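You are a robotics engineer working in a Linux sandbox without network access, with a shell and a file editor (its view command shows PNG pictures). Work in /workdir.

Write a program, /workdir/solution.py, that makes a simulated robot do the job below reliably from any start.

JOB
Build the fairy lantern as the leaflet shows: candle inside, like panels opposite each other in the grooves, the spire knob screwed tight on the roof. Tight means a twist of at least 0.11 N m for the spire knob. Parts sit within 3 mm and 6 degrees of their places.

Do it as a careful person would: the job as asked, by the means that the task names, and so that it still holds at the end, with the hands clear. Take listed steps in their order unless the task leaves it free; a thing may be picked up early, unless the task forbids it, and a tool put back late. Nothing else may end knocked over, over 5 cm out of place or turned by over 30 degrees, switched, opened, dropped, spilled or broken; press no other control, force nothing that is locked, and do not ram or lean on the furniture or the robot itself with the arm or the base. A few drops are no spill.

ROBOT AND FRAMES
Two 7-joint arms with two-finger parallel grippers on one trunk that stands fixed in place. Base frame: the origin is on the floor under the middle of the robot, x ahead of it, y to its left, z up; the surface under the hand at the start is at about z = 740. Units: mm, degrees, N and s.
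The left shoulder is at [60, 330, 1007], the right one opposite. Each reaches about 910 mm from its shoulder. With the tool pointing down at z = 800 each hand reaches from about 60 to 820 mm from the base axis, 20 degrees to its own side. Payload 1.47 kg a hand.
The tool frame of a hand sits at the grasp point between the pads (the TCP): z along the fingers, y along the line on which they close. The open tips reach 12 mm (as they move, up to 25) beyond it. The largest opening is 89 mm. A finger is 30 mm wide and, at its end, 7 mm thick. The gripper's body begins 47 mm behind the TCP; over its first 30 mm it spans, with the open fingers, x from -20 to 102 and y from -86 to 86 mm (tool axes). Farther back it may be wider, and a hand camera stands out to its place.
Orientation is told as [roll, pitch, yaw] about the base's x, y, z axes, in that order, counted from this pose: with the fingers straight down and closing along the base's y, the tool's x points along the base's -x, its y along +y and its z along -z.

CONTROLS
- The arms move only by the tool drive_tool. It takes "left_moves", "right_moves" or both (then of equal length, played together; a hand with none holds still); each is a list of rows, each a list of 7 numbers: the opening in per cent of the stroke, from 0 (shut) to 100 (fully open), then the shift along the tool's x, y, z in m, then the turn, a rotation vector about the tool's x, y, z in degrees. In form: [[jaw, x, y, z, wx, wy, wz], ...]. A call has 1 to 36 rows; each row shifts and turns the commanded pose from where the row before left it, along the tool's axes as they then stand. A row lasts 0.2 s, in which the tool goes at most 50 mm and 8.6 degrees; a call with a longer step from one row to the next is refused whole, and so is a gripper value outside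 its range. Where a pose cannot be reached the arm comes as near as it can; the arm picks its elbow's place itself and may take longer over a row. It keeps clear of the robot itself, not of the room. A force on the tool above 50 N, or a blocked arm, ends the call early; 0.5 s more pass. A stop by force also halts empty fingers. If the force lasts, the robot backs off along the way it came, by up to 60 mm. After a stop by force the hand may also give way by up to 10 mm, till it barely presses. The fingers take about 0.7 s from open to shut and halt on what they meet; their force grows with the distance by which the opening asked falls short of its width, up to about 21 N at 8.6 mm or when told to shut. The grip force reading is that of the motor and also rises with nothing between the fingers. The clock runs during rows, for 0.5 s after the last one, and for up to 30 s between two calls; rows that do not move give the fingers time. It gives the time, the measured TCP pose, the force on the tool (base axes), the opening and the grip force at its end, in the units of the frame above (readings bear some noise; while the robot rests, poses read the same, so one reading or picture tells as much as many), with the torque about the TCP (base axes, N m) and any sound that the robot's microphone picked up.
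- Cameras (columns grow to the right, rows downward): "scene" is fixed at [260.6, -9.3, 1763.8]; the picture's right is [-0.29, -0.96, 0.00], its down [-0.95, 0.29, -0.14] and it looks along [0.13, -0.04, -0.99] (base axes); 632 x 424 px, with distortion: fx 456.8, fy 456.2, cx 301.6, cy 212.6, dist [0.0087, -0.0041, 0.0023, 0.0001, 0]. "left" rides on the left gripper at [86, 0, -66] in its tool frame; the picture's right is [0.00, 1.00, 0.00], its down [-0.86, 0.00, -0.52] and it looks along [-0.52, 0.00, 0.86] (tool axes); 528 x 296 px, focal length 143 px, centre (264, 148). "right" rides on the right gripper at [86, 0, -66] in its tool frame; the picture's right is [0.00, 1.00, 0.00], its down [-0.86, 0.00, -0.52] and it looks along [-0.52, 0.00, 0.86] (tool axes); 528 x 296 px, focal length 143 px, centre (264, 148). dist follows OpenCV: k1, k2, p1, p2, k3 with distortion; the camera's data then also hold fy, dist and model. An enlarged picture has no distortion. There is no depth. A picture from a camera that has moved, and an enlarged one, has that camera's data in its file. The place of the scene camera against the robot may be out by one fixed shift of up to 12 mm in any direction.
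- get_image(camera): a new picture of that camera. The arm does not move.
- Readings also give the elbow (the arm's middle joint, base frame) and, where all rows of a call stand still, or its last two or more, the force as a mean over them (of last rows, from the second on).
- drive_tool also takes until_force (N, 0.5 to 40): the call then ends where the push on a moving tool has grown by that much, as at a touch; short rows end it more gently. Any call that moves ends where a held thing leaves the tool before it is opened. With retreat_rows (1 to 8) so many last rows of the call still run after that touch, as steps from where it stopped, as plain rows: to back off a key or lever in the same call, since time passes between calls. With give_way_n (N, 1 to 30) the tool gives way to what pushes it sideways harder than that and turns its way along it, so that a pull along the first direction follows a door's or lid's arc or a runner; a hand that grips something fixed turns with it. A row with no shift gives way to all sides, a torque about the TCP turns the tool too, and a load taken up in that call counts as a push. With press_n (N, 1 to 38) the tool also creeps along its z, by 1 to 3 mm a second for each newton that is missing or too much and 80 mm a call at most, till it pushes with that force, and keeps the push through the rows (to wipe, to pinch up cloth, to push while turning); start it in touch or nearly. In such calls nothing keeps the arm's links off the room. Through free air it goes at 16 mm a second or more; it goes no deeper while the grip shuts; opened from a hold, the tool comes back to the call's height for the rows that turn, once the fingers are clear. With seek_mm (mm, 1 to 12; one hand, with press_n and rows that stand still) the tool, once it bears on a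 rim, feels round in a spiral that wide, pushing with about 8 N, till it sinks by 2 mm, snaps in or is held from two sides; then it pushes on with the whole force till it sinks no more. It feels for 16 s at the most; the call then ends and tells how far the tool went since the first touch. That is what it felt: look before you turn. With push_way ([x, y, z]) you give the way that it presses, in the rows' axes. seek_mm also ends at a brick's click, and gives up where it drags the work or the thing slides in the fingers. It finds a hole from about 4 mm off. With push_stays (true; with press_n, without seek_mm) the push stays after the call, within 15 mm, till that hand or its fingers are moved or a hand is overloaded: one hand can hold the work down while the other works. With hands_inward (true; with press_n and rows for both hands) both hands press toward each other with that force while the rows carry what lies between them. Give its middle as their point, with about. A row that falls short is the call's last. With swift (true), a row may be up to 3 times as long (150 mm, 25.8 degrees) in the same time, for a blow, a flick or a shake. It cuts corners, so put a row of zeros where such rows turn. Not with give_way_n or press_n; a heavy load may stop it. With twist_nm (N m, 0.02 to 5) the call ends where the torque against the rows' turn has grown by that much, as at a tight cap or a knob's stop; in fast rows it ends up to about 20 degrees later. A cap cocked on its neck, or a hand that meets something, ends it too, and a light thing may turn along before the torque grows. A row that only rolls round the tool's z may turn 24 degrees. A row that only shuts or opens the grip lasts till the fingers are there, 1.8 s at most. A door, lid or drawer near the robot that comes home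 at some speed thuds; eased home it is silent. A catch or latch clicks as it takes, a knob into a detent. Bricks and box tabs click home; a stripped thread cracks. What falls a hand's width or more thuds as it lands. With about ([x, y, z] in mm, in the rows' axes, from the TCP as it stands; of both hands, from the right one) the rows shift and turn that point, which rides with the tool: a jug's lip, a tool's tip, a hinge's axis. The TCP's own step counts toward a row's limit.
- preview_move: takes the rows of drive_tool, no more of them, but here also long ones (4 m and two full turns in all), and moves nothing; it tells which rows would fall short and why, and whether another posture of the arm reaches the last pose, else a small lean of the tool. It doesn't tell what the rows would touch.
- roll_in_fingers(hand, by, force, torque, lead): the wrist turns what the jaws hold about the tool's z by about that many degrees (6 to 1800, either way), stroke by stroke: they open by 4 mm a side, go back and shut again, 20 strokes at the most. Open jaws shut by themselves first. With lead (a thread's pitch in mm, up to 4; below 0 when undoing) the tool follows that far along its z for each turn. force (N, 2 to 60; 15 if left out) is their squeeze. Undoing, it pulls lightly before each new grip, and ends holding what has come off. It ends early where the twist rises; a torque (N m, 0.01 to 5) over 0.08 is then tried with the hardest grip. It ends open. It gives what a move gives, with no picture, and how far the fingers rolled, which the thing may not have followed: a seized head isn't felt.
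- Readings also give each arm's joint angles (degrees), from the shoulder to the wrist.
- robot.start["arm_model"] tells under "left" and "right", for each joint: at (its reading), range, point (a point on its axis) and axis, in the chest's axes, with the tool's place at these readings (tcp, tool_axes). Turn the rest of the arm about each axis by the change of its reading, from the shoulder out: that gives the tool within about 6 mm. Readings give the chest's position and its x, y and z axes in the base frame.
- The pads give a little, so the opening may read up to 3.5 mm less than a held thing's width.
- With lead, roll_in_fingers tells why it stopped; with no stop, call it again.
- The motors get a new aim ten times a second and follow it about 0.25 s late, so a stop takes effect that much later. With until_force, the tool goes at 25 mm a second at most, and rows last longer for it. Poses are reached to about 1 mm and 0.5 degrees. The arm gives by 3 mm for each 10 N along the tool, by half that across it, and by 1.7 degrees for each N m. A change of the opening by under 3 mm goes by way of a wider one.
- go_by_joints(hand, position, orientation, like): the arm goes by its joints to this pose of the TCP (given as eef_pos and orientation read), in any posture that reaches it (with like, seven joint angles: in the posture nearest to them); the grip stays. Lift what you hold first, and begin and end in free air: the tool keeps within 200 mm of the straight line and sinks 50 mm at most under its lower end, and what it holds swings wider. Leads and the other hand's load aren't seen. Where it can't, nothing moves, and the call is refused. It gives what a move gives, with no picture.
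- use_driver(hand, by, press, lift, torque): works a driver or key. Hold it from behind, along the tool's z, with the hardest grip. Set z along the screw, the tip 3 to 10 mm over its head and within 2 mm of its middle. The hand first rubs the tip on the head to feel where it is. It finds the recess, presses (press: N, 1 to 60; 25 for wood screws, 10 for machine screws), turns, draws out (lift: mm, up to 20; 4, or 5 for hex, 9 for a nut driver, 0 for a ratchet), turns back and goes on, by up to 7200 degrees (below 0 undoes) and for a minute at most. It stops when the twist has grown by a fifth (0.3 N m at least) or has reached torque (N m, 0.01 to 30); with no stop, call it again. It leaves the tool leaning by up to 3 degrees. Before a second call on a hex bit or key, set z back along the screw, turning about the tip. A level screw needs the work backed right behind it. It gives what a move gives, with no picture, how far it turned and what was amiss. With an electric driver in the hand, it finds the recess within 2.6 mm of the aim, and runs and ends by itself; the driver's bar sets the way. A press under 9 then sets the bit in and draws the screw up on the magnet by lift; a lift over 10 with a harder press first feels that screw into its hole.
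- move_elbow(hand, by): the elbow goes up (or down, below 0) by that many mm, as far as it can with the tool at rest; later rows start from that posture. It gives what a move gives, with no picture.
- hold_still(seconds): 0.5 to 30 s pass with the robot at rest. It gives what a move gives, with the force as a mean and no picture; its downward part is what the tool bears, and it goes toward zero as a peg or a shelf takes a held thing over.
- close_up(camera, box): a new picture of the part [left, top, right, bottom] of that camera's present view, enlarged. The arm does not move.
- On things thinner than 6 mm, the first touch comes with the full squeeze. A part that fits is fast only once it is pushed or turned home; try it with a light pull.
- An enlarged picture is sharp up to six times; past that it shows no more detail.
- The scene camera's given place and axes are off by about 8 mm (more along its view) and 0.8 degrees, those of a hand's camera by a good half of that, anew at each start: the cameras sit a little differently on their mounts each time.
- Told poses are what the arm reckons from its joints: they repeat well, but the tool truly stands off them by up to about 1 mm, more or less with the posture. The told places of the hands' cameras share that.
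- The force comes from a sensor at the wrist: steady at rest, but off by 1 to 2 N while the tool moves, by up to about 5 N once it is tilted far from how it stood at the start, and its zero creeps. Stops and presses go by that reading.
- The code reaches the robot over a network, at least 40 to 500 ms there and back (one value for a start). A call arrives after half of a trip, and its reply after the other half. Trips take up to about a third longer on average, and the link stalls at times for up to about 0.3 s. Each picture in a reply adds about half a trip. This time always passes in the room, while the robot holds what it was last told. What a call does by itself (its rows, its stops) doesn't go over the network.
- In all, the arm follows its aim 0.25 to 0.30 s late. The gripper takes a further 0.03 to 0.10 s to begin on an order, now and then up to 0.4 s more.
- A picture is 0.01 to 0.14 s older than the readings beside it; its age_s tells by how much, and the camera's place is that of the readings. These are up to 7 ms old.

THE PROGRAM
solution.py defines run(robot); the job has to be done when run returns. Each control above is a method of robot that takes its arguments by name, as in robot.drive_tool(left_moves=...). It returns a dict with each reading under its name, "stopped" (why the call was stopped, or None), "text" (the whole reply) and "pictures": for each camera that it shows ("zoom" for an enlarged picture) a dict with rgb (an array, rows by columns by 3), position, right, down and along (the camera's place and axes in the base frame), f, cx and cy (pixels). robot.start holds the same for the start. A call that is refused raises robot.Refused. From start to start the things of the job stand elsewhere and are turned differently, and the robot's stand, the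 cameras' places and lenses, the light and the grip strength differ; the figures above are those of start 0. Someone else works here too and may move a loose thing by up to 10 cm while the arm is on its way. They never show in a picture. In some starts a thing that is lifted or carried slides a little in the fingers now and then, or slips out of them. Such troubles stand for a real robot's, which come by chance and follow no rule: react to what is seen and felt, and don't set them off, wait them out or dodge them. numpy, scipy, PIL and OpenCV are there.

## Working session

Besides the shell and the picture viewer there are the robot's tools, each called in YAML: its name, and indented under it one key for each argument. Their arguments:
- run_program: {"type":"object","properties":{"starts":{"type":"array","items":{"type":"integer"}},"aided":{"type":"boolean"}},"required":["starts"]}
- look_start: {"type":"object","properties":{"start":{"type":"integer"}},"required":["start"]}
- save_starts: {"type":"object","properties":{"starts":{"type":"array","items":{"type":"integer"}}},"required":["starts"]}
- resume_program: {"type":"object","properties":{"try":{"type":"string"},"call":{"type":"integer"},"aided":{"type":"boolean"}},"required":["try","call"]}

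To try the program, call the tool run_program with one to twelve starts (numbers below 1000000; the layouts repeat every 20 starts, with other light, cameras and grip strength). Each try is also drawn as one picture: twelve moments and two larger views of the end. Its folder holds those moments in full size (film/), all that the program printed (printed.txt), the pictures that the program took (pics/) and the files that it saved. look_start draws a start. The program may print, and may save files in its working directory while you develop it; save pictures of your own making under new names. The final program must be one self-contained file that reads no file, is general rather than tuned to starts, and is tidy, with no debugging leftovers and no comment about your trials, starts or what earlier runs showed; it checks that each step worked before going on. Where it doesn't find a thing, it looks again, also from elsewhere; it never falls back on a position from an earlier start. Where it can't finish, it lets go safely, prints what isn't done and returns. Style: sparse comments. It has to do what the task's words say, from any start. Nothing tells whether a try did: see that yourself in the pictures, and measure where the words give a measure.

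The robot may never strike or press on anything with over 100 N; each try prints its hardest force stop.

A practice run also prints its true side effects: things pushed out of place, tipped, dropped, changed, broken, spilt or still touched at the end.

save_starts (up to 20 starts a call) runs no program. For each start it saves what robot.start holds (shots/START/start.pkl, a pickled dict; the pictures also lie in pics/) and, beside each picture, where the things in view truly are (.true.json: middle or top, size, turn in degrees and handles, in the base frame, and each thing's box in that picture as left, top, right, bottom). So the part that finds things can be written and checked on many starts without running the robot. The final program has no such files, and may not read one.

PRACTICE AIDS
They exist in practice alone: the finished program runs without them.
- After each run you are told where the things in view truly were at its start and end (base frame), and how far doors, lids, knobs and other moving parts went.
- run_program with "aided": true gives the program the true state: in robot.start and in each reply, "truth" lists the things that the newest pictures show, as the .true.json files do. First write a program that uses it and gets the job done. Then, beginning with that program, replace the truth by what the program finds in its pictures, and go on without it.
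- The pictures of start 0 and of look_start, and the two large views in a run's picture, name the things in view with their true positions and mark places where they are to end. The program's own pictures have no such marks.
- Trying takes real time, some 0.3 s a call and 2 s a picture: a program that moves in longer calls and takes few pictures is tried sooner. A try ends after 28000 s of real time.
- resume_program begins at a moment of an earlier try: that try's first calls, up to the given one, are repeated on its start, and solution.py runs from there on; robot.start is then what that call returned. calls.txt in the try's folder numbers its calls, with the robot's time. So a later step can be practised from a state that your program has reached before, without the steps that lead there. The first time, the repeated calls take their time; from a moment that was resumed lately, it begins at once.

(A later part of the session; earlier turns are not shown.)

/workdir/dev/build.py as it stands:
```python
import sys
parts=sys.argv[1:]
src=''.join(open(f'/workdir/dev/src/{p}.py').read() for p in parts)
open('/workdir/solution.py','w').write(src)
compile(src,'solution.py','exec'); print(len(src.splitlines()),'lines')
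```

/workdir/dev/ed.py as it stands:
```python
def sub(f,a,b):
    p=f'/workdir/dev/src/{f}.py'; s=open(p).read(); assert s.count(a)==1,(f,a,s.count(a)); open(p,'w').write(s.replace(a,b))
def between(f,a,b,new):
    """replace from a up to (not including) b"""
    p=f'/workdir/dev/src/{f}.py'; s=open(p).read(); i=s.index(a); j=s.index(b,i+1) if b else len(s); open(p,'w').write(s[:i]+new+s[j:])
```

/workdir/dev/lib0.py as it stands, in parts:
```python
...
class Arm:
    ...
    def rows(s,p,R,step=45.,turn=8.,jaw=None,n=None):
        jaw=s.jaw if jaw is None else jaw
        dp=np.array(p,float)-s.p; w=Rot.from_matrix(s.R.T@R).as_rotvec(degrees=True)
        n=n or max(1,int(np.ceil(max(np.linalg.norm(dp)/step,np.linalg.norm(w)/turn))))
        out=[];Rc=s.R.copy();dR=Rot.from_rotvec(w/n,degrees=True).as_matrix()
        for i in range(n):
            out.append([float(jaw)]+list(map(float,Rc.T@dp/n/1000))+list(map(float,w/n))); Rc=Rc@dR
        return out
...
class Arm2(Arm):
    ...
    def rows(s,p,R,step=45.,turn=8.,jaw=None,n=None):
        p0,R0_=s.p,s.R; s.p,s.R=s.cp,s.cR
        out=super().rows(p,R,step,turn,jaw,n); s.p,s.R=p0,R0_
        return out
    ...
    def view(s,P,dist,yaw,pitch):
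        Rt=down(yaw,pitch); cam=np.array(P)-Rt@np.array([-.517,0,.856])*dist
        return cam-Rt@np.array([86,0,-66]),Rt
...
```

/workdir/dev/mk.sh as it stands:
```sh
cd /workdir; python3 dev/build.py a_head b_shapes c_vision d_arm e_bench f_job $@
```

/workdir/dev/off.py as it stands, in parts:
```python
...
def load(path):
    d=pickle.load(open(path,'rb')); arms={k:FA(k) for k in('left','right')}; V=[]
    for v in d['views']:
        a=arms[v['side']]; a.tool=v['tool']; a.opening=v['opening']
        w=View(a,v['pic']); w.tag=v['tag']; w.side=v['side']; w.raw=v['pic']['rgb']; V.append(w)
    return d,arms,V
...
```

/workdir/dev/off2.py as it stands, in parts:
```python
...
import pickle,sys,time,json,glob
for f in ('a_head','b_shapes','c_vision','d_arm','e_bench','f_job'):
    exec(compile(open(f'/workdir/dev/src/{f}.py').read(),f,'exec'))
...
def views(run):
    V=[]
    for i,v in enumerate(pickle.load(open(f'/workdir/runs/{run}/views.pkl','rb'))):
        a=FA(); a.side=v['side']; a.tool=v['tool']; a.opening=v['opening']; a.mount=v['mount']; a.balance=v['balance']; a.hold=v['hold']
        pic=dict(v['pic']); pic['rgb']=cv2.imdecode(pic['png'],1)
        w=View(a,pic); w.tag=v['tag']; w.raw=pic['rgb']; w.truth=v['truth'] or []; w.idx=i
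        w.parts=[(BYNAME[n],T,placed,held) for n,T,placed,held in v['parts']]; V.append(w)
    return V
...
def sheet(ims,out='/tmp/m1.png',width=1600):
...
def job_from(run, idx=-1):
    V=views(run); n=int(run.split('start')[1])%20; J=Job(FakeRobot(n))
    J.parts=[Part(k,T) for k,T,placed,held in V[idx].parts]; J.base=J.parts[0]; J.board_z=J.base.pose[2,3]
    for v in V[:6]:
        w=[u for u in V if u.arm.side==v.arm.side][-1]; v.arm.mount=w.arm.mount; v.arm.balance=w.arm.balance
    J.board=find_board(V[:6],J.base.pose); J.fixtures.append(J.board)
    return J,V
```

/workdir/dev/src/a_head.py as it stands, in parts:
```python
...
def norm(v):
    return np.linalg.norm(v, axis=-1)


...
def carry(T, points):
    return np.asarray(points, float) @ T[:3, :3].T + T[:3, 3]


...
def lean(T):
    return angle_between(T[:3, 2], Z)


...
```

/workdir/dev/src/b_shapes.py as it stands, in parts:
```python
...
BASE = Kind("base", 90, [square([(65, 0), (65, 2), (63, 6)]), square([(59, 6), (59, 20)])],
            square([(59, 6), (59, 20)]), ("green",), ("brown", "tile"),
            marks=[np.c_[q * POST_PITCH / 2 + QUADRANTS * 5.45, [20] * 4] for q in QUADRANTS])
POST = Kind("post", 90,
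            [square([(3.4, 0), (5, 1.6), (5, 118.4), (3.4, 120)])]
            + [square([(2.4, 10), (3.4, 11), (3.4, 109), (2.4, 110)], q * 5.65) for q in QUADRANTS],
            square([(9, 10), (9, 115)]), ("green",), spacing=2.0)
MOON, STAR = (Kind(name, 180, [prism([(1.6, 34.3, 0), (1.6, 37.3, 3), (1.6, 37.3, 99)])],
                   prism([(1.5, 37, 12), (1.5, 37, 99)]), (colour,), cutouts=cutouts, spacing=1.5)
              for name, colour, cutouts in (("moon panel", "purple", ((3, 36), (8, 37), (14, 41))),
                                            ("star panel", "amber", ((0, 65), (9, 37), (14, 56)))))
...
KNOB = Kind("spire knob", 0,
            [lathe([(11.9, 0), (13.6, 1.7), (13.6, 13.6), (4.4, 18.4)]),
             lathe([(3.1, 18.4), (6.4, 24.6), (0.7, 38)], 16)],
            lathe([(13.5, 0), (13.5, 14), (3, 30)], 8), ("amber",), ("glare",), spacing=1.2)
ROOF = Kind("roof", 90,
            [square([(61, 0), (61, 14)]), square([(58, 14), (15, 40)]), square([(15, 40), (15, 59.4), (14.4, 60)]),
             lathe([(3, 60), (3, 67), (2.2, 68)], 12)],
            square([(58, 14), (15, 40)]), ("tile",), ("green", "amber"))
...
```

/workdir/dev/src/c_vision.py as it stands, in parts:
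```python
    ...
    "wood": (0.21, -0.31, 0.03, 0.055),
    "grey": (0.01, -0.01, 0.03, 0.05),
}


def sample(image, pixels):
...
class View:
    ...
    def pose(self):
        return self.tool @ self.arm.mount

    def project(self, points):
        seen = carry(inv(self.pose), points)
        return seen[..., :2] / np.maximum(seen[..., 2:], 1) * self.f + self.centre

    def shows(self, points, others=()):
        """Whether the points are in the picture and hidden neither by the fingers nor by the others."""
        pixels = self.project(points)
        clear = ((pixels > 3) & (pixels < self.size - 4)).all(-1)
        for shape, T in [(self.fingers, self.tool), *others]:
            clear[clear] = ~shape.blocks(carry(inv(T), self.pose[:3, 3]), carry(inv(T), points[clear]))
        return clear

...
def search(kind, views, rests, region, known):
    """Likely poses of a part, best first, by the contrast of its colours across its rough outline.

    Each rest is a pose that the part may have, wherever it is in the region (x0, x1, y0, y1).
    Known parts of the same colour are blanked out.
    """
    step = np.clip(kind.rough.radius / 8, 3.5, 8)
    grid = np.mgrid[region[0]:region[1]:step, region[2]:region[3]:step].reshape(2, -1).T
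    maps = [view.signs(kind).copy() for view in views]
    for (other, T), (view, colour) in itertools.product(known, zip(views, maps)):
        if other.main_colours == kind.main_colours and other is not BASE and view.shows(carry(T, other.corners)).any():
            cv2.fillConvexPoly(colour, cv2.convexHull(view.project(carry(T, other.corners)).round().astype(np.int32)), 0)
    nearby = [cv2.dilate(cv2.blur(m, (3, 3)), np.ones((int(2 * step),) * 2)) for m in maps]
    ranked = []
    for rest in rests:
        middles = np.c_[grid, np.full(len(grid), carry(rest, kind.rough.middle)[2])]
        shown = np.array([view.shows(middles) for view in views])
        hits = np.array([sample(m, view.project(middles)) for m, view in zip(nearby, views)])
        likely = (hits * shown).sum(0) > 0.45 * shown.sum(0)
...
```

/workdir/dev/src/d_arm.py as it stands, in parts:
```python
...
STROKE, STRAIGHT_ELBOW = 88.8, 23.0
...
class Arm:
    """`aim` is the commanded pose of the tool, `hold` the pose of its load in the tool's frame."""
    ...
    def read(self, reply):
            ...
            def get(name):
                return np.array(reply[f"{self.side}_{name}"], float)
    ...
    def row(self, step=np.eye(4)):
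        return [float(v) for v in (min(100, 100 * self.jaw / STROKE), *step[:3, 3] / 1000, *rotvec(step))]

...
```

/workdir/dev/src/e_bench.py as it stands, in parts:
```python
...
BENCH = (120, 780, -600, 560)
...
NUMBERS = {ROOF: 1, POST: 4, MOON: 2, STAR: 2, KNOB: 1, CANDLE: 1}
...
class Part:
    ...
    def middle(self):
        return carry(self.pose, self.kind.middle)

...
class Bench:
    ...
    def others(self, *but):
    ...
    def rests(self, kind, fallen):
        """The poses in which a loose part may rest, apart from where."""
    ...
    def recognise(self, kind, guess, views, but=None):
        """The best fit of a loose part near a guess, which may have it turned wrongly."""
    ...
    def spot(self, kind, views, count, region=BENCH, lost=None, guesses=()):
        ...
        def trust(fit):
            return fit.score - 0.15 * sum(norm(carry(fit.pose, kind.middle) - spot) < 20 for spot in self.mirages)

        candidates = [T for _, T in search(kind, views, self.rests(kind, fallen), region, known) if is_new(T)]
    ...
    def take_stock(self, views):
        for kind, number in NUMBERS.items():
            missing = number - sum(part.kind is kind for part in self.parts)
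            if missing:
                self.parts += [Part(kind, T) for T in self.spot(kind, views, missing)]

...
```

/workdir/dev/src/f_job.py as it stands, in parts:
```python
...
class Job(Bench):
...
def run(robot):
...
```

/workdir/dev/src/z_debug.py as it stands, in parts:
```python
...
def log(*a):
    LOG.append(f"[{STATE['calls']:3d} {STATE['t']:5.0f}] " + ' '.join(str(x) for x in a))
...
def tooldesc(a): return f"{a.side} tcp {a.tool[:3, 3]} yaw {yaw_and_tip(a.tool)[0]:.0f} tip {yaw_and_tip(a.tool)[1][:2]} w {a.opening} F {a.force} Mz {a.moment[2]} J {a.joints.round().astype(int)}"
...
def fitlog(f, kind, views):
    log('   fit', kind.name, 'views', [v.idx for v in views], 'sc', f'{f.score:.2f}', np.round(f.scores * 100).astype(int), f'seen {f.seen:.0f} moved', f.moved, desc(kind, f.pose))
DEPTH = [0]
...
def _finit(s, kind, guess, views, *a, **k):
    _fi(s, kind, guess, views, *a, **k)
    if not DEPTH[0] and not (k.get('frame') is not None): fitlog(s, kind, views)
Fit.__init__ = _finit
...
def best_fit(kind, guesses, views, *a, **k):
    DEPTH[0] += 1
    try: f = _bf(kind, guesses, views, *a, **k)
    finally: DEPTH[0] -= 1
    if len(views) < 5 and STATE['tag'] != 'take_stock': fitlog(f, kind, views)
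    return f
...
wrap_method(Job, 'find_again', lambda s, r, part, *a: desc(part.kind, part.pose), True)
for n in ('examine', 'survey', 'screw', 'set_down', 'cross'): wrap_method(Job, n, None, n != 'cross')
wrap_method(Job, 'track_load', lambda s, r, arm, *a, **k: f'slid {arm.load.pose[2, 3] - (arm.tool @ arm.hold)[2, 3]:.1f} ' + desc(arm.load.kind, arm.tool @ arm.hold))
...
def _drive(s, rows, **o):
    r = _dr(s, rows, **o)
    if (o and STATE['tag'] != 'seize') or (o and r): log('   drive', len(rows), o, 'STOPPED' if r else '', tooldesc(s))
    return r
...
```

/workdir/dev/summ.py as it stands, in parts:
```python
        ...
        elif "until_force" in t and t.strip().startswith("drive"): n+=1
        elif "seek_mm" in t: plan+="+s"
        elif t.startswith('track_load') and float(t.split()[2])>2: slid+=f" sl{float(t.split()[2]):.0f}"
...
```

```bash
cd /workdir; python3 - <<'E'
exec(open('dev/ed.py').read())
sub('c_vision',"if other.main_colours == kind.main_colours and other is not BASE and view.shows(carry(T, other.corners)).any():","if other in LOOKALIKES.get(kind, ()) and view.shows(carry(T, other.corners)).any():")
sub('c_vision',"Known parts of the same colour are blanked out.","Known parts that look alike are blanked out.")
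sub('c_vision','''    "grey": (0.01, -0.01, 0.03, 0.05),
}
''','''    "grey": (0.01, -0.01, 0.03, 0.05),
}
LOOKALIKES = {POST: (POST, ROOF), MOON: (MOON,), STAR: (STAR, KNOB), KNOB: (STAR,)}
''')
sub('e_bench','''            return fit.score - 0.15 * sum(norm(carry(fit.pose, kind.middle) - spot) < 20 for spot in self.mirages)
''','''            doubts = sum(norm(carry(fit.pose, kind.middle) - spot) < 20 for spot in self.mirages)
            return fit.score - 0.15 * (doubts + (fallen and len(fit.scores) == 1))
''')
E
cat > dev/stock.py <<'E'
exec(open('dev/off2.py').read())
from multiprocessing import Pool
import os
def one(run):
    try: J,V=job_from(run)
    except Exception as e: return run,'skip'
    n=int(run.split('start')[1])%20
    first=[v for v in V if len(v.parts)>3]
    if not first: return run,'skip'
    J.parts=[J.base]; J.base.pose=first[0].parts[0][1]; J.board_z=J.base.pose[2,3]
    J.take_stock(V[:6]); out=[]
    tr={}
    for v in V[:6]:
        for t in v.truth:
            if 'centre' in t: tr[tuple(t['centre'])]=t
    for p in J.parts[1:]:
        c=[norm(np.array(t['centre'])-p.middle) for t in tr.values() if p.kind.name.split()[0] in t['name']]
        if not c or min(c)>4 or (p.kind is POST and lean(p.pose)>3): out.append((p.kind.name,round(min(c or [99])),round(lean(p.pose))))
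    return run,len(J.parts),out
if __name__=='__main__':
    runs=sorted(os.path.basename(os.path.dirname(p)) for d in sys.argv[1:] for p in glob.glob(f'runs/{d}*/views.pkl'))
    for r in Pool(2).imap(one,runs): print(*r,flush=True)
E
time python3 dev/stock.py 011 014 016
```

```text
011_start100 12 []
011_start101 11 [('star panel', 4, 4)]
011_start105 12 []
011_start106 skip
011_start108 11 [('star panel', 5, 2)]
011_start112 12 [('post', 6, 0), ('post', 5, 0), ('post', 5, 0), ('post', 4, 0), ('moon panel', 6, 3), ('star panel', 5, 2), ('star panel', 4, 2), ('candle', 5, 92)]
011_start115 12 []
011_start116 12 []
014_start202 12 [('spire knob', 4, 1)]
014_start203 12 []
014_start204 12 []
014_start206 12 [('moon panel', 4, 3)]
014_start207 12 [('star panel', 7, 5), ('star panel', 7, 2)]
014_start209 12 []
014_start210 12 []
014_start212 skip
014_start213 12 []
014_start214 12 []
014_start216 skip
014_start217 12 []
016_start306 12 []
016_start312 12 []
016_start316 12 []
real	3m20.651s
user	6m27.278s
sys	0m2.510s
```

```bash
cd /workdir; cat > /tmp/a.py <<'E'
exec(open('dev/off2.py').read())
ims=[]
for run in ('011_start101','011_start108'):
    J,V=job_from(run); first=[v for v in V if len(v.parts)>3]
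    print(run,len(first[0].parts))
    J.parts=[J.base]; J.base.pose=first[0].parts[0][1]; J.board_z=J.base.pose[2,3]
    J.take_stock(V[:6]); miss=[k for k,n in NUMBERS.items() if sum(p.kind is k for p in J.parts)<n]; print([k.name for k in miss])
    k=miss[0]
    t=[t for v in V[:6] for t in v.truth if k.name.split()[0] in t['name']][0]; print(t)
    for s,T in search(k,V[:6],J.rests(k,False),BENCH,J.others())[:6]:
        f=J.recognise(k,T,V[:6]); print(round(s,2),carry(T,k.middle),round(f.score,2),f.scores,carry(f.pose,k.middle))
    for v in V[:6]:
        p=v.project(np.array(t['centre'],float)).astype(int)
        if (p>0).all() and (p<v.size).all(): ims.append(cv2.resize(v.raw[max(0,p[1]-40):p[1]+40,max(0,p[0]-40):p[0]+40],None,fx=4,fy=4))
sheet(ims)
E
python3 /tmp/a.py
```

```text
011_start101 12
[]Traceback (most recent call last):
  File "/tmp/a.py", line 8, in <module>
    k=miss[0]
      ~~~~^^^
IndexError: list index out of range
```

View /tmp/m1.png

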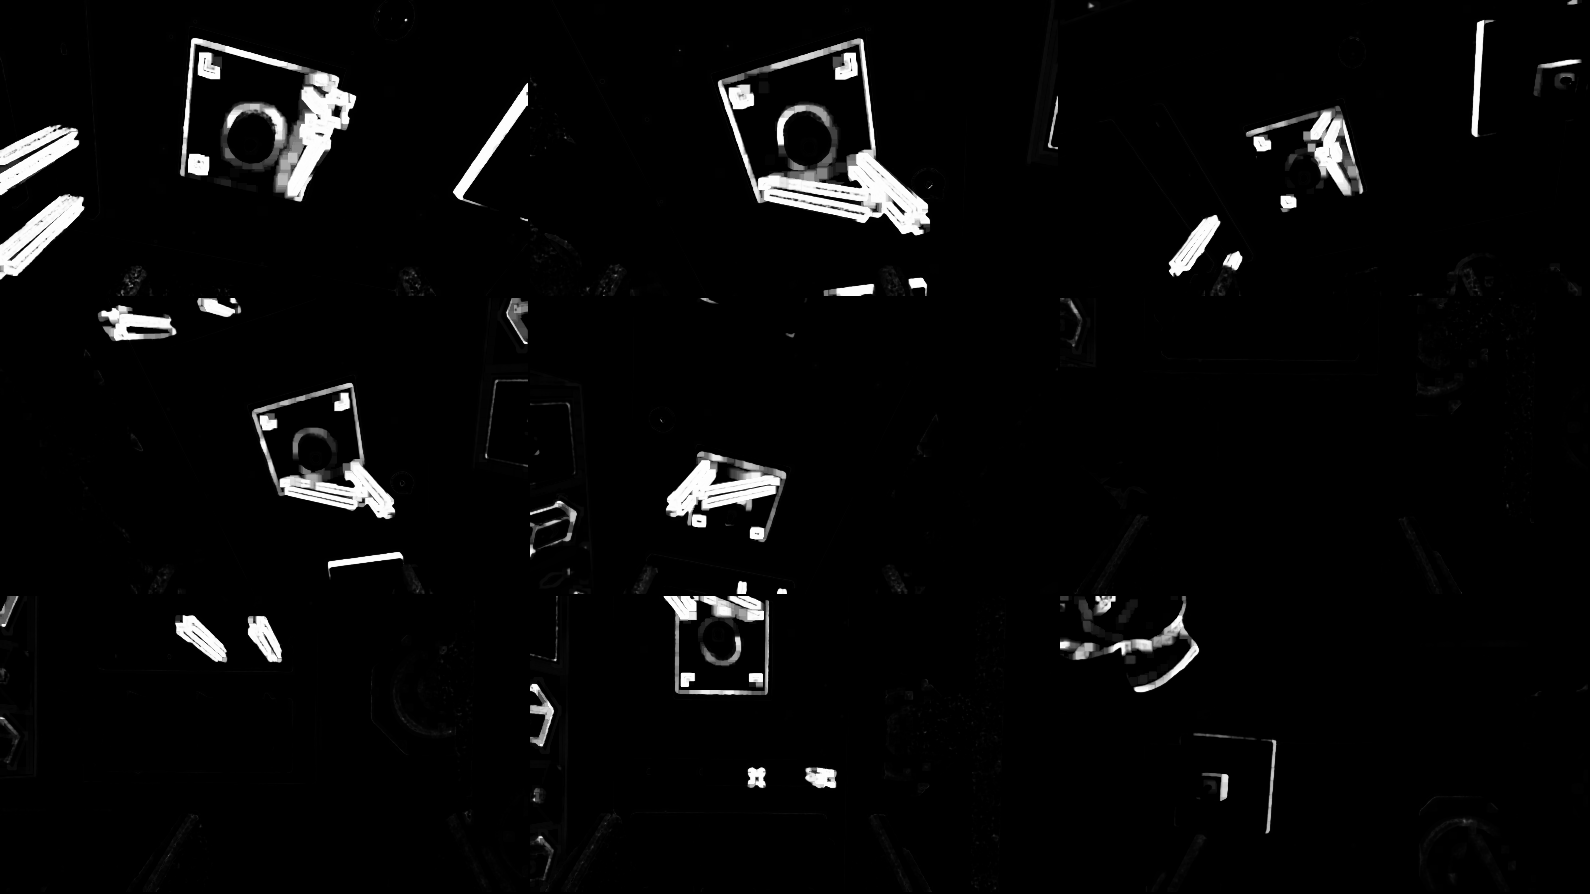

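```bash
cd /workdir; python3 dev/stock.py 011_start101 011_start108; cat > /tmp/a.py <<'E'
exec(open('dev/off2.py').read())
for run in ('011_start101','011_start108'):
    J,V=job_from(run); first=[v for v in V if len(v.parts)>3]
    J.parts=[J.base]; J.base.pose=first[0].parts[0][1]; J.board_z=J.base.pose[2,3]
    J.take_stock(V[:6]); print(len(J.parts),[(p.kind.name[:4],p.middle.round().tolist()) for p in J.parts])
E
python3 /tmp/a.py
```

```text
011_start101 11 [('star panel', 4, 4)]
011_start108 11 [('star panel', 5, 2)]
11 [('post', [545.0, 86.0, 810.0]), ('roof', [635.0, -68.0, 783.0]), ('post', [639.0, 247.0, 811.0]), ('post', [500.0, 246.0, 812.0]), ('post', [570.0, 246.0, 812.0]), ('moon', [426.0, 347.0, 801.0]), ('moon', [636.0, 348.0, 800.0]), ('star', [497.0, 348.0, 801.0]), ('star', [564.0, 348.0, 800.0]), ('spir', [357.0, 110.0, 758.0]), ('cand', [387.0, -57.0, 778.0])]
11 [('roof', [445.0, 35.0, 785.0]), ('post', [540.0, 195.0, 813.0]), ('post', [470.0, 195.0, 812.0]), ('post', [400.0, 195.0, 812.0]), ('post', [330.0, 195.0, 812.0]), ('moon', [327.0, 297.0, 804.0]), ('moon', [537.0, 296.0, 804.0]), ('star', [468.0, 297.0, 798.0]), ('star', [397.0, 297.0, 804.0]), ('spir', [576.0, -52.0, 770.0]), ('cand', [559.0, 72.0, 775.0])]
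```

```bash
cd /workdir; cat > dev/src/z_drop.py <<'E'


# ================================================================ FORCED DROPS (development only)
import random
DROP = dict(armed=False, rng=None, plan=None, count=collections.Counter())
WHICH = lambda rng: {('post', rng.randint(1, 4)), (rng.choice(['moon panel', 'star panel']), rng.randint(1, 2)), (rng.choice(['candle', 'roof', 'spire knob']), 1)}
_put = Job.put
def _put2(s, arm, place):
    if DROP['rng'] is None:
        DROP['rng'] = random.Random(int(abs(arm.mount).sum() * 1e6)); DROP['plan'] = WHICH(DROP['rng']); log('NOTE plan', DROP['plan'])
    n = arm.load.kind.name; DROP['count'][n] += 1
    DROP['armed'] = (n, DROP['count'][n]) in DROP['plan']
    return _put(s, arm, place)
Job.put = _put2
_dr2 = Arm.drive
def _drive2(s, rows, **o):
    if s.load and DROP['armed'] and len(rows) > 5 and not o:
        DROP['armed'] = False; k = DROP['rng'].randrange(0, len(rows) - 3)
        _dr2(s, rows[:k] + [[min(100, (s.width + 14) / STROKE * 100)] + r[1:] for r in rows[k:k + 3]] + [s.row()] * 3)
        s.aim = s.tool; log('NOTE forced drop', s.load.kind.name, f'row {k} of {len(rows)}', (s.tool @ s.hold)[:3, 3]); return 'dropped'
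    return _dr2(s, rows, **o)
Arm.drive = _drive2
E
sed -i 's/elif "seek_mm" in t: plan+="+s"/elif "press_n" in t: plan+="+p"/' dev/summ.py
python3 - <<'E'
exec(open('/workdir/dev/ed.py').read())
sub('z_debug',"if not DEPTH[0] and not (k.get('frame') is not None): fitlog(s, kind, views)","if not DEPTH[0] and not (k.get('frame') is not None) and STATE['tag'] != 'review': fitlog(s, kind, views)")
sub('z_debug',"if len(views) < 5 and STATE['tag'] != 'take_stock': fitlog(f, kind, views)","if len(views) < 5 and STATE['tag'] not in ('take_stock', 'review', 'find_again'): fitlog(f, kind, views)")
sub('z_debug',"for n in ('examine', 'survey',","for n in ('review', 'examine', 'survey',")
sub('z_debug',"log('   drive', len(rows), o, 'STOPPED' if r else '', tooldesc(s))","log('   drive', len(rows), {k: v for k, v in o.items() if k != 'push_way'}, 'STOPPED' if r else '', tooldesc(s))")
E
sh dev/mk.sh z_debug z_drop
```

```text
1608 lines
```

run_program:
  starts: [400,401,403,405,408,411]
  aided: true

```text
start 400: the program ran to its end; ended at 626 s after 267 calls; force stops 0; side effects: none; picture: runs/019_start400/film.png
truly, at the start (base frame, mm): electric candle middle [289.0, -199.0, 777.0], turned -52.0 degrees; grooved post middle [330.0, 145.0, 813.0], turned -90.0 degrees; grooved post middle [400.0, 145.0, 813.0], turned -90.0 degrees; grooved post middle [470.0, 145.0, 813.0], turned -90.0 degrees; grooved post middle [540.0, 145.0, 813.0], turned -90.0 degrees; moon panel middle [327.0, 247.0, 803.0], turned -90.0 degrees; star panel middle [397.0, 247.0, 803.0], turned -90.0 degrees; moon panel middle [537.0, 247.0, 803.0], turned -90.0 degrees; star panel middle [467.0, 247.0, 803.0], turned -90.0 degrees; lantern roof middle [531.0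, -205.0, 785.0], turned 75.0 degrees; spire knob middle [475.0, -333.0, 770.0], turned -38.0 degrees; lantern base middle [445.0, -15.0, 761.0], turned -90.0 degrees; lantern project board middle [435.0, -15.0, 754.0], turned -90.0 degrees; purple t-shirt middle [625.0, 494.0, 775.0], its own corners (two of the hem, then the upper outer ends) [[668.0, 494.0, 745.0], [625.0, 510.0, 745.0], [576.0, 574.0, 745.0], [636.0, 388.0, 747.0]], the middle of its top edge [575.0, 469.0, 745.0], 20% lying open; shirt basket middle [620.0, 490.0, 765.0], turned -90.0 degrees; lantern leaflet middle [774.0, 67.0, 873.0], turned -82.0 degrees
truly, at the end (base frame, mm): electric candle middle [446.0, -15.0, 791.0], turned -80.0 degrees; grooved post middle [488.0, 28.0, 821.0], turned -90.0 degrees; grooved post middle [402.0, -58.0, 821.0], turned -1.0 degrees; grooved post middle [488.0, -58.0, 821.0], turned 90.0 degrees; grooved post middle [403.0, 28.0, 821.0], turned -90.0 degrees; moon panel middle [292.0, 221.0, 762.0], turned -90.0 degrees; star panel middle [396.0, 247.0, 803.0], turned -90.0 degrees; moon panel middle [403.0, -15.0, 820.0], turned -90.0 degrees; star panel middle [466.0, 247.0, 803.0], turned -90.0 degrees; lantern roof middle [531.0, -205.0, 785.0], turned 75.0 degrees; spire knob middle [475.0, -333.0, 770.0], turned -38.0 degrees; green t-shirt middle [615.0, -524.0, 775.0], its own corners (two of the hem, then the upper outer ends) [[572.0, -524.0, 745.0], [615.0, -540.0, 745.0], [664.0, -604.0, 745.0], [604.0, -418.0, 747.0]], the middle of its top edge [665.0, -499.0, 745.0], 20% lying open; shirt basket middle [620.0, -520.0, 765.0], turned -90.0 degrees; purple t-shirt middle [625.0, 494.0, 775.0], its own corners (two of the hem, then the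 upper outer ends) [[668.0, 494.0, 745.0], [625.0, 510.0, 745.0], [576.0, 574.0, 745.0], [636.0, 388.0, 747.0]], the middle of its top edge [575.0, 469.0, 745.0], 20% lying open; shirt basket middle [620.0, 490.0, 765.0], turned -90.0 degrees
Trying again: a post slipped out of the fingers.
Trying again: a moon panel slipped out of the fingers.
Trying again: no hand can take a moon panel to its place.
Trying again: no hand can take a moon panel to its place.
Trying again: no hand can take a moon panel to its place.
Trying again: no hand can take a moon panel to its place.
Trying again: no hand can take a moon panel to its place.
Trying again: no hand can take a moon panel to its place.
Trying again: no hand can take a moon panel to its place.
Stopped, as no hand can take a moon panel to its place. Not done: moon panel, star panel, roof, spire knob.
t 626 calls 267 cpu 85

start 401: the program ran to its end; ended at 1099 s after 456 calls; force stops 0; side effects: none; picture: runs/019_start401/film.png
truly, at the start (base frame, mm): electric candle middle [387.0, -58.0, 777.0], turned 41.0 degrees; grooved post middle [430.0, 245.0, 813.0], turned -90.0 degrees; grooved post middle [500.0, 245.0, 813.0], turned -90.0 degrees; grooved post middle [570.0, 245.0, 813.0], turned -90.0 degrees; grooved post middle [640.0, 245.0, 813.0], turned -90.0 degrees; moon panel middle [427.0, 347.0, 803.0], turned -90.0 degrees; star panel middle [497.0, 347.0, 803.0], turned -90.0 degrees; moon panel middle [637.0, 347.0, 803.0], turned -90.0 degrees; star panel middle [567.0, 347.0, 803.0], turned -90.0 degrees; lantern roof middle [634.0, -69.0, 785.0], turned 89.0 degrees; spire knob middle [358.0, 110.0, 759.0], turned -145.0 degrees; lantern base middle [545.0,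 85.0, 761.0], turned -90.0 degrees; lantern project board middle [535.0, 85.0, 754.0], turned -90.0 degrees; purple t-shirt middle [725.0, 594.0, 775.0], its own corners (two of the hem, then the upper outer ends) [[768.0, 594.0, 745.0], [725.0, 610.0, 745.0], [676.0, 674.0, 745.0], [736.0, 488.0, 747.0]], the middle of its top edge [675.0, 569.0, 745.0], 20% lying open; shirt basket middle [720.0, 590.0, 765.0], turned -90.0 degrees
truly, at the end (base frame, mm): electric candle middle [544.0, 86.0, 791.0], turned -79.0 degrees; grooved post middle [589.0, 128.0, 821.0], turned -91.0 degrees; grooved post middle [588.0, 42.0, 821.0], turned 89.0 degrees; grooved post middle [502.0, 43.0, 821.0], turned 89.0 degrees; grooved post middle [503.0, 129.0, 821.0], turned -91.0 degrees; moon panel middle [502.0, 86.0, 820.0], turned 88.0 degrees; star panel middle [546.0, 129.0, 820.0], turned -1.0 degrees; moon panel middle [588.0, 84.0, 820.0], turned 88.0 degrees; star panel middle [544.0, 42.0, 820.0], turned -1.0 degrees; lantern roof middle [545.0, 85.0, 905.0], turned -2.0 degrees; spire knob middle [545.0, 85.0, 950.0], turned -135.0 degrees; green t-shirt middle [715.0, -424.0, 775.0], its own corners (two of the hem, then the upper outer ends) [[672.0, -424.0, 745.0], [715.0, -440.0, 745.0], [764.0, -504.0, 745.0], [704.0, -318.0, 747.0]], the middle of its top edge [765.0, -399.0, 745.0], 20% lying open; shirt basket middle [720.0, -420.0, 765.0], turned -90.0 degrees; purple t-shirt middle [725.0, 594.0, 775.0], its own corners (two of the hem, then the upper outer ends) [[768.0, 594.0, 745.0], [725.0, 610.0, 745.0], [676.0, 674.0, 745.0], [736.0, 488.0, 747.0]], the middle of its top edge [675.0, 569.0, 745.0], 20% lying open; shirt basket middle [720.0, 590.0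, 765.0], turned -90.0 degrees
Trying again: a post slipped out of the fingers.
Trying again: a moon panel slipped out of the fingers.
Trying again: a roof slipped out of the fingers.
The lantern is built.
t 1099 calls 456 cpu 136

start 403: the program ran to its end; ended at 1004 s after 441 calls; force stops 0; side effects: none; picture: runs/019_start403/film.png
truly, at the start (base frame, mm): electric candle middle [308.0, -177.0, 777.0], turned -80.0 degrees; grooved post middle [330.0, 95.0, 813.0], turned -90.0 degrees; grooved post middle [400.0, 95.0, 813.0], turned -90.0 degrees; grooved post middle [470.0, 95.0, 813.0], turned -90.0 degrees; grooved post middle [540.0, 95.0, 813.0], turned -90.0 degrees; moon panel middle [327.0, 197.0, 803.0], turned -90.0 degrees; star panel middle [397.0, 197.0, 803.0], turned -90.0 degrees; moon panel middle [537.0, 197.0, 803.0], turned -90.0 degrees; star panel middle [467.0, 197.0, 803.0], turned -90.0 degrees; lantern roof middle [460.0, -337.0, 785.0], turned 103.0 degrees; spire knob middle [258.0, -158.0, 759.0], turned 14.0 degrees; lantern base middle [445.0, -65.0, 761.0], turned -90.0 degrees; lantern project board middle [435.0, -65.0, 754.0], turned -90.0 degrees; purple t-shirt middle [625.0, 444.0, 775.0], its own corners (two of the hem, then the upper outer ends) [[668.0, 444.0, 745.0], [625.0, 460.0, 745.0], [576.0, 524.0, 745.0], [636.0, 338.0, 747.0]], the middle of its top edge [574.0, 420.0, 745.0], 20% lying open; shirt basket middle [620.0, 440.0, 765.0], turned -90.0 degrees; lantern leaflet middle [770.0, -99.0, 873.0], turned -84.0 degrees
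truly, at the end (base frame, mm): electric candle middle [446.0, -65.0, 791.0], turned -170.0 degrees; grooved post middle [489.0, -22.0, 821.0], turned -91.0 degrees; grooved post middle [402.0, -107.0, 821.0], turned -2.0 degrees; grooved post middle [403.0, -21.0, 821.0], turned -1.0 degrees; grooved post middle [487.0, -108.0, 821.0], turned 180.0 degrees; moon panel middle [402.0, -64.0, 820.0], turned -91.0 degrees; star panel middle [446.0, -22.0, 820.0], turned -2.0 degrees; moon panel middle [488.0, -66.0, 820.0], turned -92.0 degrees; star panel middle [444.0, -108.0, 820.0], turned -2.0 degrees; lantern roof middle [445.0, -65.0, 905.0], turned -92.0 degrees; spire knob middle [445.0, -65.0, 950.0], turned -159.0 degrees; green t-shirt middle [616.0, -574.0, 775.0], its own corners (two of the hem, then the upper outer ends) [[572.0, -574.0, 745.0], [615.0, -590.0, 745.0], [664.0, -654.0, 745.0], [605.0, -468.0, 747.0]], the middle of its top edge [666.0, -549.0, 745.0], 20% lying open; shirt basket middle [620.0, -570.0, 765.0], turned -90.0 degrees; purple t-shirt middle [625.0, 444.0, 775.0], its own corners (two of the hem, then the upper outer ends) [[668.0, 444.0, 745.0], [625.0, 460.0, 745.0], [576.0, 524.0, 745.0], [636.0, 338.0, 747.0]], the middle of its top edge [574.0, 420.0, 745.0], 20% lying open; shirt basket middle [620.0, 440.0, 765.0], turned -90.0 degrees
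Trying again: a post slipped out of the fingers.
Trying again: a moon panel slipped out of the fingers.
Trying again: a spire knob slipped out of the fingers.
The lantern is built.
t 1004 calls 441 cpu 106

start 405: the program ran to its end; ended at 609 s after 295 calls; force stops 0; side effects: none; picture: runs/019_start405/film.png
truly, at the start (base frame, mm): electric candle middle [676.0, -198.0, 777.0], turned 93.0 degrees; grooved post middle [430.0, 95.0, 813.0], turned -90.0 degrees; grooved post middle [500.0, 95.0, 813.0], turned -90.0 degrees; grooved post middle [570.0, 95.0, 813.0], turned -90.0 degrees; grooved post middle [640.0, 95.0, 813.0], turned -90.0 degrees; moon panel middle [427.0, 197.0, 803.0], turned -90.0 degrees; star panel middle [497.0, 197.0, 803.0], turned -90.0 degrees; moon panel middle [637.0, 197.0, 803.0], turned -90.0 degrees; star panel middle [567.0, 197.0, 803.0], turned -90.0 degrees; lantern roof middle [407.0, -359.0, 785.0], turned 86.0 degrees; spire knob middle [414.0, -117.0, 770.0], turned 80.0 degrees; lantern base middle [545.0, -65.0, 761.0], turned -90.0 degrees; lantern project board middle [535.0, -65.0, 754.0], turned -90.0 degrees
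truly, at the end (base frame, mm): electric candle middle [546.0, -65.0, 791.0], turned 138.0 degrees; grooved post middle [502.0, -22.0, 821.0], turned -91.0 degrees; grooved post middle [502.0, -108.0, 821.0], turned 0.0 degrees; grooved post middle [588.0, -22.0, 821.0], turned -90.0 degrees; grooved post middle [588.0, -108.0, 821.0], turned 90.0 degrees; moon panel middle [501.0, -66.0, 820.0], turned -90.0 degrees; star panel middle [496.0, 197.0, 803.0], turned -90.0 degrees; moon panel middle [457.0, 47.0, 760.0], turned -152.0 degrees; star panel middle [566.0, 197.0, 803.0], turned -90.0 degrees; lantern roof middle [407.0, -359.0, 785.0], turned 86.0 degrees; spire knob middle [414.0, -117.0, 770.0], turned 81.0 degrees; green t-shirt middle [716.0, -574.0, 775.0], its own corners (two of the hem, then the upper outer ends) [[672.0, -574.0, 745.0], [715.0, -590.0, 745.0], [764.0, -654.0, 745.0], [705.0, -468.0, 747.0]], the middle of its top edge [766.0, -549.0, 745.0], 20% lying open; shirt basket middle [720.0, -570.0, 765.0], turned -90.0 degrees
Trying again: a candle is not where it was.
Trying again: a candle slipped out of the fingers.
Trying again: a post slipped out of the fingers.
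Trying again: a moon panel slipped out of the fingers.
Trying again: no hand can take a moon panel to its place.
Trying again: no hand can take a moon panel to its place.
Trying again: no hand can take a moon panel to its place.
Trying again: no hand can take a moon panel to its place.
Trying again: no hand can take a moon panel to its place.
Trying again: no hand can take a moon panel to its place.
Trying again: no hand can take a moon panel to its place.
Stopped, as no hand can take a moon panel to its place. Not done: moon panel, star panel, roof, spire knob.
t 609 calls 295 cpu 121

start 408: the program ran to its end; ended at 1058 s after 472 calls; force stops 1, the hardest at 50 N; side effects: none; picture: runs/019_start408/film.png
truly, at the start (base frame, mm): electric candle middle [558.0, 73.0, 777.0], turned 99.0 degrees; grooved post middle [330.0, 195.0, 813.0], turned -90.0 degrees; grooved post middle [400.0, 195.0, 813.0], turned -90.0 degrees; grooved post middle [470.0, 195.0, 813.0], turned -90.0 degrees; grooved post middle [540.0, 195.0, 813.0], turned -90.0 degrees; moon panel middle [327.0, 297.0, 803.0], turned -90.0 degrees; star panel middle [397.0, 297.0, 803.0], turned -90.0 degrees; moon panel middle [537.0, 297.0, 803.0], turned -90.0 degrees; star panel middle [467.0, 297.0, 803.0], turned -90.0 degrees; lantern roof middle [348.0, -236.0, 785.0], turned 152.0 degrees; spire knob middle [576.0, -51.0, 770.0], turned 95.0 degrees; lantern base middle [445.0, 35.0, 761.0], turned -90.0 degrees; lantern project board middle [435.0, 35.0, 754.0], turned -90.0 degrees; lantern leaflet middle [714.0, -61.0, 873.0], turned -88.0 degrees; purple t-shirt middle [625.0, 544.0, 775.0], its own corners (two of the hem, then the upper outer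 ends) [[668.0, 544.0, 745.0], [625.0, 560.0, 745.0], [576.0, 624.0, 745.0], [636.0, 438.0, 747.0]], the middle of its top edge [575.0, 519.0, 745.0], 20% lying open; shirt basket middle [620.0, 540.0, 765.0], turned -90.0 degrees
truly, at the end (base frame, mm): electric candle middle [445.0, 35.0, 791.0], turned 119.0 degrees; grooved post middle [403.0, 78.0, 821.0], turned -90.0 degrees; grooved post middle [402.0, -8.0, 821.0], turned 0.0 degrees; grooved post middle [488.0, -9.0, 821.0], turned 90.0 degrees; grooved post middle [489.0, 78.0, 821.0], turned -90.0 degrees; moon panel middle [402.0, 36.0, 820.0], turned -90.0 degrees; star panel middle [446.0, -9.0, 820.0], turned 180.0 degrees; moon panel middle [489.0, 34.0, 820.0], turned 90.0 degrees; star panel middle [446.0, 78.0, 820.0], turned 0.0 degrees; lantern roof middle [446.0, 35.0, 905.0], turned 89.0 degrees; spire knob middle [446.0, 35.0, 950.0], turned -160.0 degrees; green t-shirt middle [615.0, -474.0, 775.0], its own corners (two of the hem, then the upper outer ends) [[572.0, -474.0, 745.0], [615.0, -490.0, 745.0], [664.0, -554.0, 745.0], [604.0, -368.0, 747.0]], the middle of its top edge [665.0, -449.0, 745.0], 20% lying open; shirt basket middle [620.0, -470.0, 765.0], turned -90.0 degrees; purple t-shirt middle [625.0, 544.0, 775.0], its own corners (two of the hem, then the upper outer ends) [[668.0, 544.0, 745.0], [625.0, 560.0, 745.0], [576.0, 624.0, 745.0], [636.0, 438.0, 747.0]], the middle of its top edge [575.0, 519.0, 745.0], 20% lying open; shirt basket middle [620.0, 540.0, 765.0], turned -90.0 degrees
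Trying again: a candle slipped out of the fingers.
Trying again: a post slipped out of the fingers.
Trying again: a star panel slipped out of the fingers.
Trying again: a star panel was not gripped well.
The lantern is built.
t 1058 calls 472 cpu 134

start 411: the program ran to its end; ended at 815 s after 354 calls; force stops 0; side effects: none; picture: runs/019_start411/film.png
truly, at the start (base frame, mm): electric candle middle [553.0, -150.0, 777.0], turned 96.0 degrees; grooved post middle [330.0, 45.0, 813.0], turned -90.0 degrees; grooved post middle [400.0, 45.0, 813.0], turned -90.0 degrees; grooved post middle [470.0, 45.0, 813.0], turned -90.0 degrees; grooved post middle [540.0, 45.0, 813.0], turned -90.0 degrees; moon panel middle [327.0, 147.0, 803.0], turned -90.0 degrees; star panel middle [397.0, 147.0, 803.0], turned -90.0 degrees; moon panel middle [537.0, 147.0, 803.0], turned -90.0 degrees; star panel middle [467.0, 147.0, 803.0], turned -90.0 degrees; lantern roof middle [345.0, -422.0, 785.0], turned -97.0 degrees; spire knob middle [320.0, -152.0, 770.0], turned 178.0 degrees; lantern base middle [445.0, -115.0, 761.0], turned -90.0 degrees; lantern project board middle [435.0, -115.0, 754.0], turned -90.0 degrees; purple t-shirt middle [625.0, 394.0, 775.0], its own corners (two of the hem, then the upper outer ends) [[668.0, 394.0, 745.0], [625.0, 410.0, 745.0], [576.0, 474.0, 745.0], [636.0, 288.0, 747.0]], the middle of its top edge [574.0, 370.0, 745.0], 20% lying open; shirt basket middle [620.0, 390.0, 765.0], turned -90.0 degrees; lantern leaflet middle [755.0, -179.0, 873.0], turned -89.0 degrees
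truly, at the end (base frame, mm): electric candle middle [445.0, -114.0, 791.0], turned -144.0 degrees; grooved post middle [402.0, -72.0, 821.0], turned 177.0 degrees; grooved post middle [402.0, -158.0, 821.0], turned 0.0 degrees; grooved post middle [488.0, -158.0, 821.0], turned 91.0 degrees; grooved post middle [488.0, -72.0, 821.0], turned -89.0 degrees; moon panel middle [488.0, -115.0, 820.0], turned -90.0 degrees; star panel middle [444.0, -125.0, 815.0], turned 180.0 degrees; moon panel middle [402.0, -114.0, 820.0], turned -90.0 degrees; star panel middle [445.0, -73.0, 820.0], turned 0.0 degrees; lantern roof middle [345.0, -422.0, 785.0], turned -97.0 degrees; spire knob middle [320.0, -152.0, 770.0], turned 178.0 degrees; green t-shirt middle [616.0, -624.0, 775.0], its own corners (two of the hem, then the upper outer ends) [[572.0, -624.0, 745.0], [615.0, -640.0, 745.0], [664.0, -704.0, 745.0], [605.0, -518.0, 747.0]], the middle of its top edge [666.0, -599.0, 745.0], 20% lying open; shirt basket middle [620.0, -620.0, 765.0], turned -90.0 degrees; purple t-shirt middle [625.0, 394.0, 775.0], its own corners (two of the hem, then the upper outer ends) [[668.0, 394.0, 745.0], [625.0, 410.0, 745.0], [576.0, 474.0, 745.0], [636.0, 288.0, 747.0]], the middle of its top edge [574.0, 370.0, 745.0], 20% lying open
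Trying again: a candle slipped out of the fingers.
Trying again: a post slipped out of the fingers.
Trying again: a post was in the fingers' way.
Trying again: a star panel slipped out of the fingers.
Trying again: no hand can take a star panel to its place.
Trying again: no hand can take a star panel to its place.
Trying again: no hand can take a star panel to its place.
Trying again: no hand can take a star panel to its place.
Trying again: no hand can take a star panel to its place.
Trying again: no hand can take a star panel to its place.
Trying again: no hand can take a star panel to its place.
Stopped, as no hand can take a star panel to its place. Not done: star panel, roof, spire knob.
t 815 calls 354 cpu 126
```

```bash
cd /workdir; python3 dev/summ.py 019 | grep -v "no hand can\|NOTE plan\|slipped out" | cut -c1-210
```

```text
    cand/r/p-15 sl2;
   [103 229] NOTE forced drop post row 6 of 22 [483.5 95.9 897.2]
   [110 242] find_again [541. 59.5 759. ] lean 89.8 yaw 136.7 | est-true [ 0. 0.5 -1. ] tilt 90 yaw -57.0 cpu 24.2
    post/l; post/l+p sl3; post/l+p; post/r/p90/c120 relay
   [207 473] hand_over done 
    post/r/p90/c118+p x2 dz120; moon/l;
   [255 586] NOTE forced drop moon panel row 5 of 22 [373.5 171.3 880.2]
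   [265 606] find_again [291.3 221.7 761.7] lean 114.5 yaw -2.0 | est-true [-0.7 0.7 -0.3] tilt 115 yaw -90.0 cpu 14.4
    [265   606] 
== 019_start401 The lantern is built.
    cand/l;
   [ 93 191] NOTE forced drop post row 1 of 12 [621.1 206.1 821.8]
   [100 203] find_again [639.8 245.1 812.7] lean 0.1 yaw -89.1 | est-true [-0.2 0.1 -0.3] tilt 0 yaw -90.0 cpu 21.7
    post/l; post/l; post/l+p; post/l+p; moon/l;
   [221 472] NOTE forced drop moon panel row 8 of 20 [464.9 216.3 902.9]
   [228 483] find_again [391. 280.4 762.1] lean 108.3 yaw 14.2 | est-true [-1. 0.4 0.1] tilt 108 yaw -98.0 cpu 15.7
    moon/r/p-90/c138 relay
   [257 560] hand_over done 
    moon/r/p-90/c140 x2; star/l; star/l;
   [328 719] NOTE forced drop roof row 2 of 20 [633.3 -67.9 906.8]
   [335 733] find_again [633.9 -69.4 784.9] lean 0.1 yaw -1.5 | est-true [-0.1 -0.4 -0.1] tilt 0 yaw 88.0 cpu 30.1
   [351 803] MISSED [545.3 85.4 961.5] yaw 180 left tcp [632. -67.5 949. ] yaw -92 tip [0. 0.] w 30.0 F [ 0.5 -0.2 -1.5] Mz 0.0 J [ 41 64 -28 24 25 95 118]
   [352 804] MISSED [ 632. -67.5 1022.7] yaw -92 left tcp [631.8 -67.5 951.9] yaw -92 tip [-0.1 -0.2] w 30.0 F [ 0.8 0. -1.4] Mz 0.01 J [ 40 63 -27 24 24 95 118]
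    roof/l; spir/r/c40 dz6; [454  1091] 
== 019_start403 The lantern is built.
    cand/l; post/l;
   [117 233] NOTE forced drop post row 0 of 11 [477.4 48.9 796.8]
   [124 244] find_again [470.2 95.6 813.2] lean 0.5 yaw -91.1 | est-true [0.2 0.6 0.2] tilt 0 yaw -90.0 cpu 17.9
    post/l+p; post/l+p; post/r+p+p x2 sl3 dz-3; moon/l;
   [231 480] NOTE forced drop moon panel row 1 of 20 [329.3 197.5 878.3]
   [239 497] find_again [334.9 198.2 803.1] lean 6.8 yaw 0.0 | est-true [-0.1 0.2 0.1] tilt 7 yaw -90.0 cpu 9.2
    moon/l; star/l; star/l; roof/r; spir/l/p30/c99 relay
   [338 720] NOTE forced drop spire knob row 7 of 41 [ 300.6 -138.1 898.6]
   [349 741] find_again [ 287.9 -145.4 770.7] lean 1.2 yaw -0.0 | est-true [ 0.9 -1.4 0.7] tilt 0 yaw 69.0 cpu 8.2
    spir/l dz7; [439   997] 
   [ 74 136] TROUBLE in fetch : a candle is not where it was
   [ 82 151] find_again [ 593.7 -254.4 776.5] lean 0.7 yaw 0.1 | est-true [-0.3 0.6 -0.5] tilt 0 yaw 109.0 cpu 13.6
   [ 93 186] NOTE forced drop candle row 1 of 29 [ 591.4 -246.1 841.2]
   [ 99 195] find_again [ 593.7 -254.5 776.6] lean 1.1 yaw -0.3 | est-true [-0.3 0.5 -0.4] tilt 0 yaw 108.0 cpu 12.3
    cand/l/p30; post/l; post/l+p; post/l;
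   [205 396] NOTE forced drop post row 7 of 12 [502.8 -21.8 784.8]
   [215 413] find_again [433.6 -55. 760.3] lean 89.9 yaw 164.9 | est-true [-0.4 -0. 0.3] tilt 90 yaw 178.0 cpu 18.9
    post/r/p90/c102 relay
   [238 477] hand_over done 
    post/r/p-90/c102+p x2;
   [264 527] NOTE forced drop moon panel row 14 of 21 [513.5 -44. 906.1]
   [273 541] find_again [457.7 46.7 760.4] lean 83.5 yaw 90.1 | est-true [ 0.7 -0.3 0.4] tilt 83 yaw -152.0 cpu 16.5
    moon/l sl3;
    [294   602] 
== 019_start408 The lantern is built.
   [ 81 165] STOP drive_tool stopped in row 12 (left hand): the force on the tool passed its limit at 50 N (the readings are from after the stop); the commanded pose is now the measured one
   [ 81 165] NOTE forced drop candle row 8 of 13 [448.4 32.3 795.5]
   [ 88 175] find_again [444.5 34.6 791.4] lean 1.1 yaw -0.3 | est-true [-0.5 0.6 0.4] tilt 0 yaw 149.0 cpu 14.0
    cand/r; post/l; post/l; post/l+p;
   [185 370] NOTE forced drop post row 0 of 12 [353.1 156. 795.5]
   [192 380] find_again [329.4 195.3 813.7] lean 0.2 yaw -1.7 | est-true [-0.6 0.3 0.7] tilt 0 yaw -90.0 cpu 15.7
    post/r+p; moon/l sl6; moon/l sl3 dz-3;
   [275 559] NOTE forced drop star panel row 0 of 20 [467.5 295.5 855.1]
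   [281 568] find_again [432.9 296.4 799.3] lean 51.6 yaw -179.2 | est-true [-0.1 0.4 0.3] tilt 51 yaw -90.0 cpu 17.8
   [297 621] TROUBLE in seize : a star panel was not gripped well
   [305 636] find_again [395. 297.1 799. ] lean 9.1 yaw -180.0 | est-true [ 1. 0.1 -5. ] tilt 8 yaw -90.0 cpu 10.5
    star/l/p-90/c140 relay
   [328 688] hand_over done 
    star/l/p-90/c141; star/r; roof/r/p-15; spir/r/c43 dz6; [471  1052] 
   [ 80 173] NOTE forced drop candle row 0 of 16 [ 534.5 -145.1 795.4]
   [ 88 193] find_again [ 551.9 -148. 776.4] lean 1.0 yaw -0.0 | est-true [-0.1 1. -0.6] tilt 0 yaw 98.0 cpu 15.8
    cand/r; post/r+p; post/r;
   [174 400] NOTE forced drop post row 9 of 18 [ 389.9 -122.7 836.3]
   [185 417] find_again [ 336.7 -116.5 779.8] lean 67.9 yaw -74.5 | est-true [-0.3 1.5 -0.2] tilt 68 yaw -24.0 cpu 18.5
    post/l+p; post/l/p90/c102 relay
   [220 508] TROUBLE in seize : a post was in the fingers' way
   [230 525] find_again [ 340.9 -118.9 779.8] lean 65.6 yaw -128.2 | est-true [-0.1 1.1 0.8] tilt 66 yaw -33.0 cpu 16.0
    post/r/p-90/c125 relay
   [256 590] hand_over done 
    post/r/p-90/c123+p x2; moon/l sl3 dz2; moon/l+p dz3; star/l;
   [345 781] NOTE forced drop star panel row 17 of 21 [ 444.8 -157.5 894.8]
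   [353 798] find_again [ 443.7 -125. 816.3] lean 29.2 yaw 89.4 | est-true [-0.3 -0. 1.3] tilt 28 yaw 180.0 cpu 13.0
    [353   798] 
```

```bash
cd /workdir; cat > /tmp/a.py <<'E'
exec(open('dev/off2.py').read())
ims=[]
for run in ('019_start400','019_start405','019_start411'):
    V=views(run); F=[v for v in V if v.tag=='find_again'][-3:]
    ims+=[v.raw for v in F]
sheet(ims)
E
python3 /tmp/a.py
```

```text
(no output)
```

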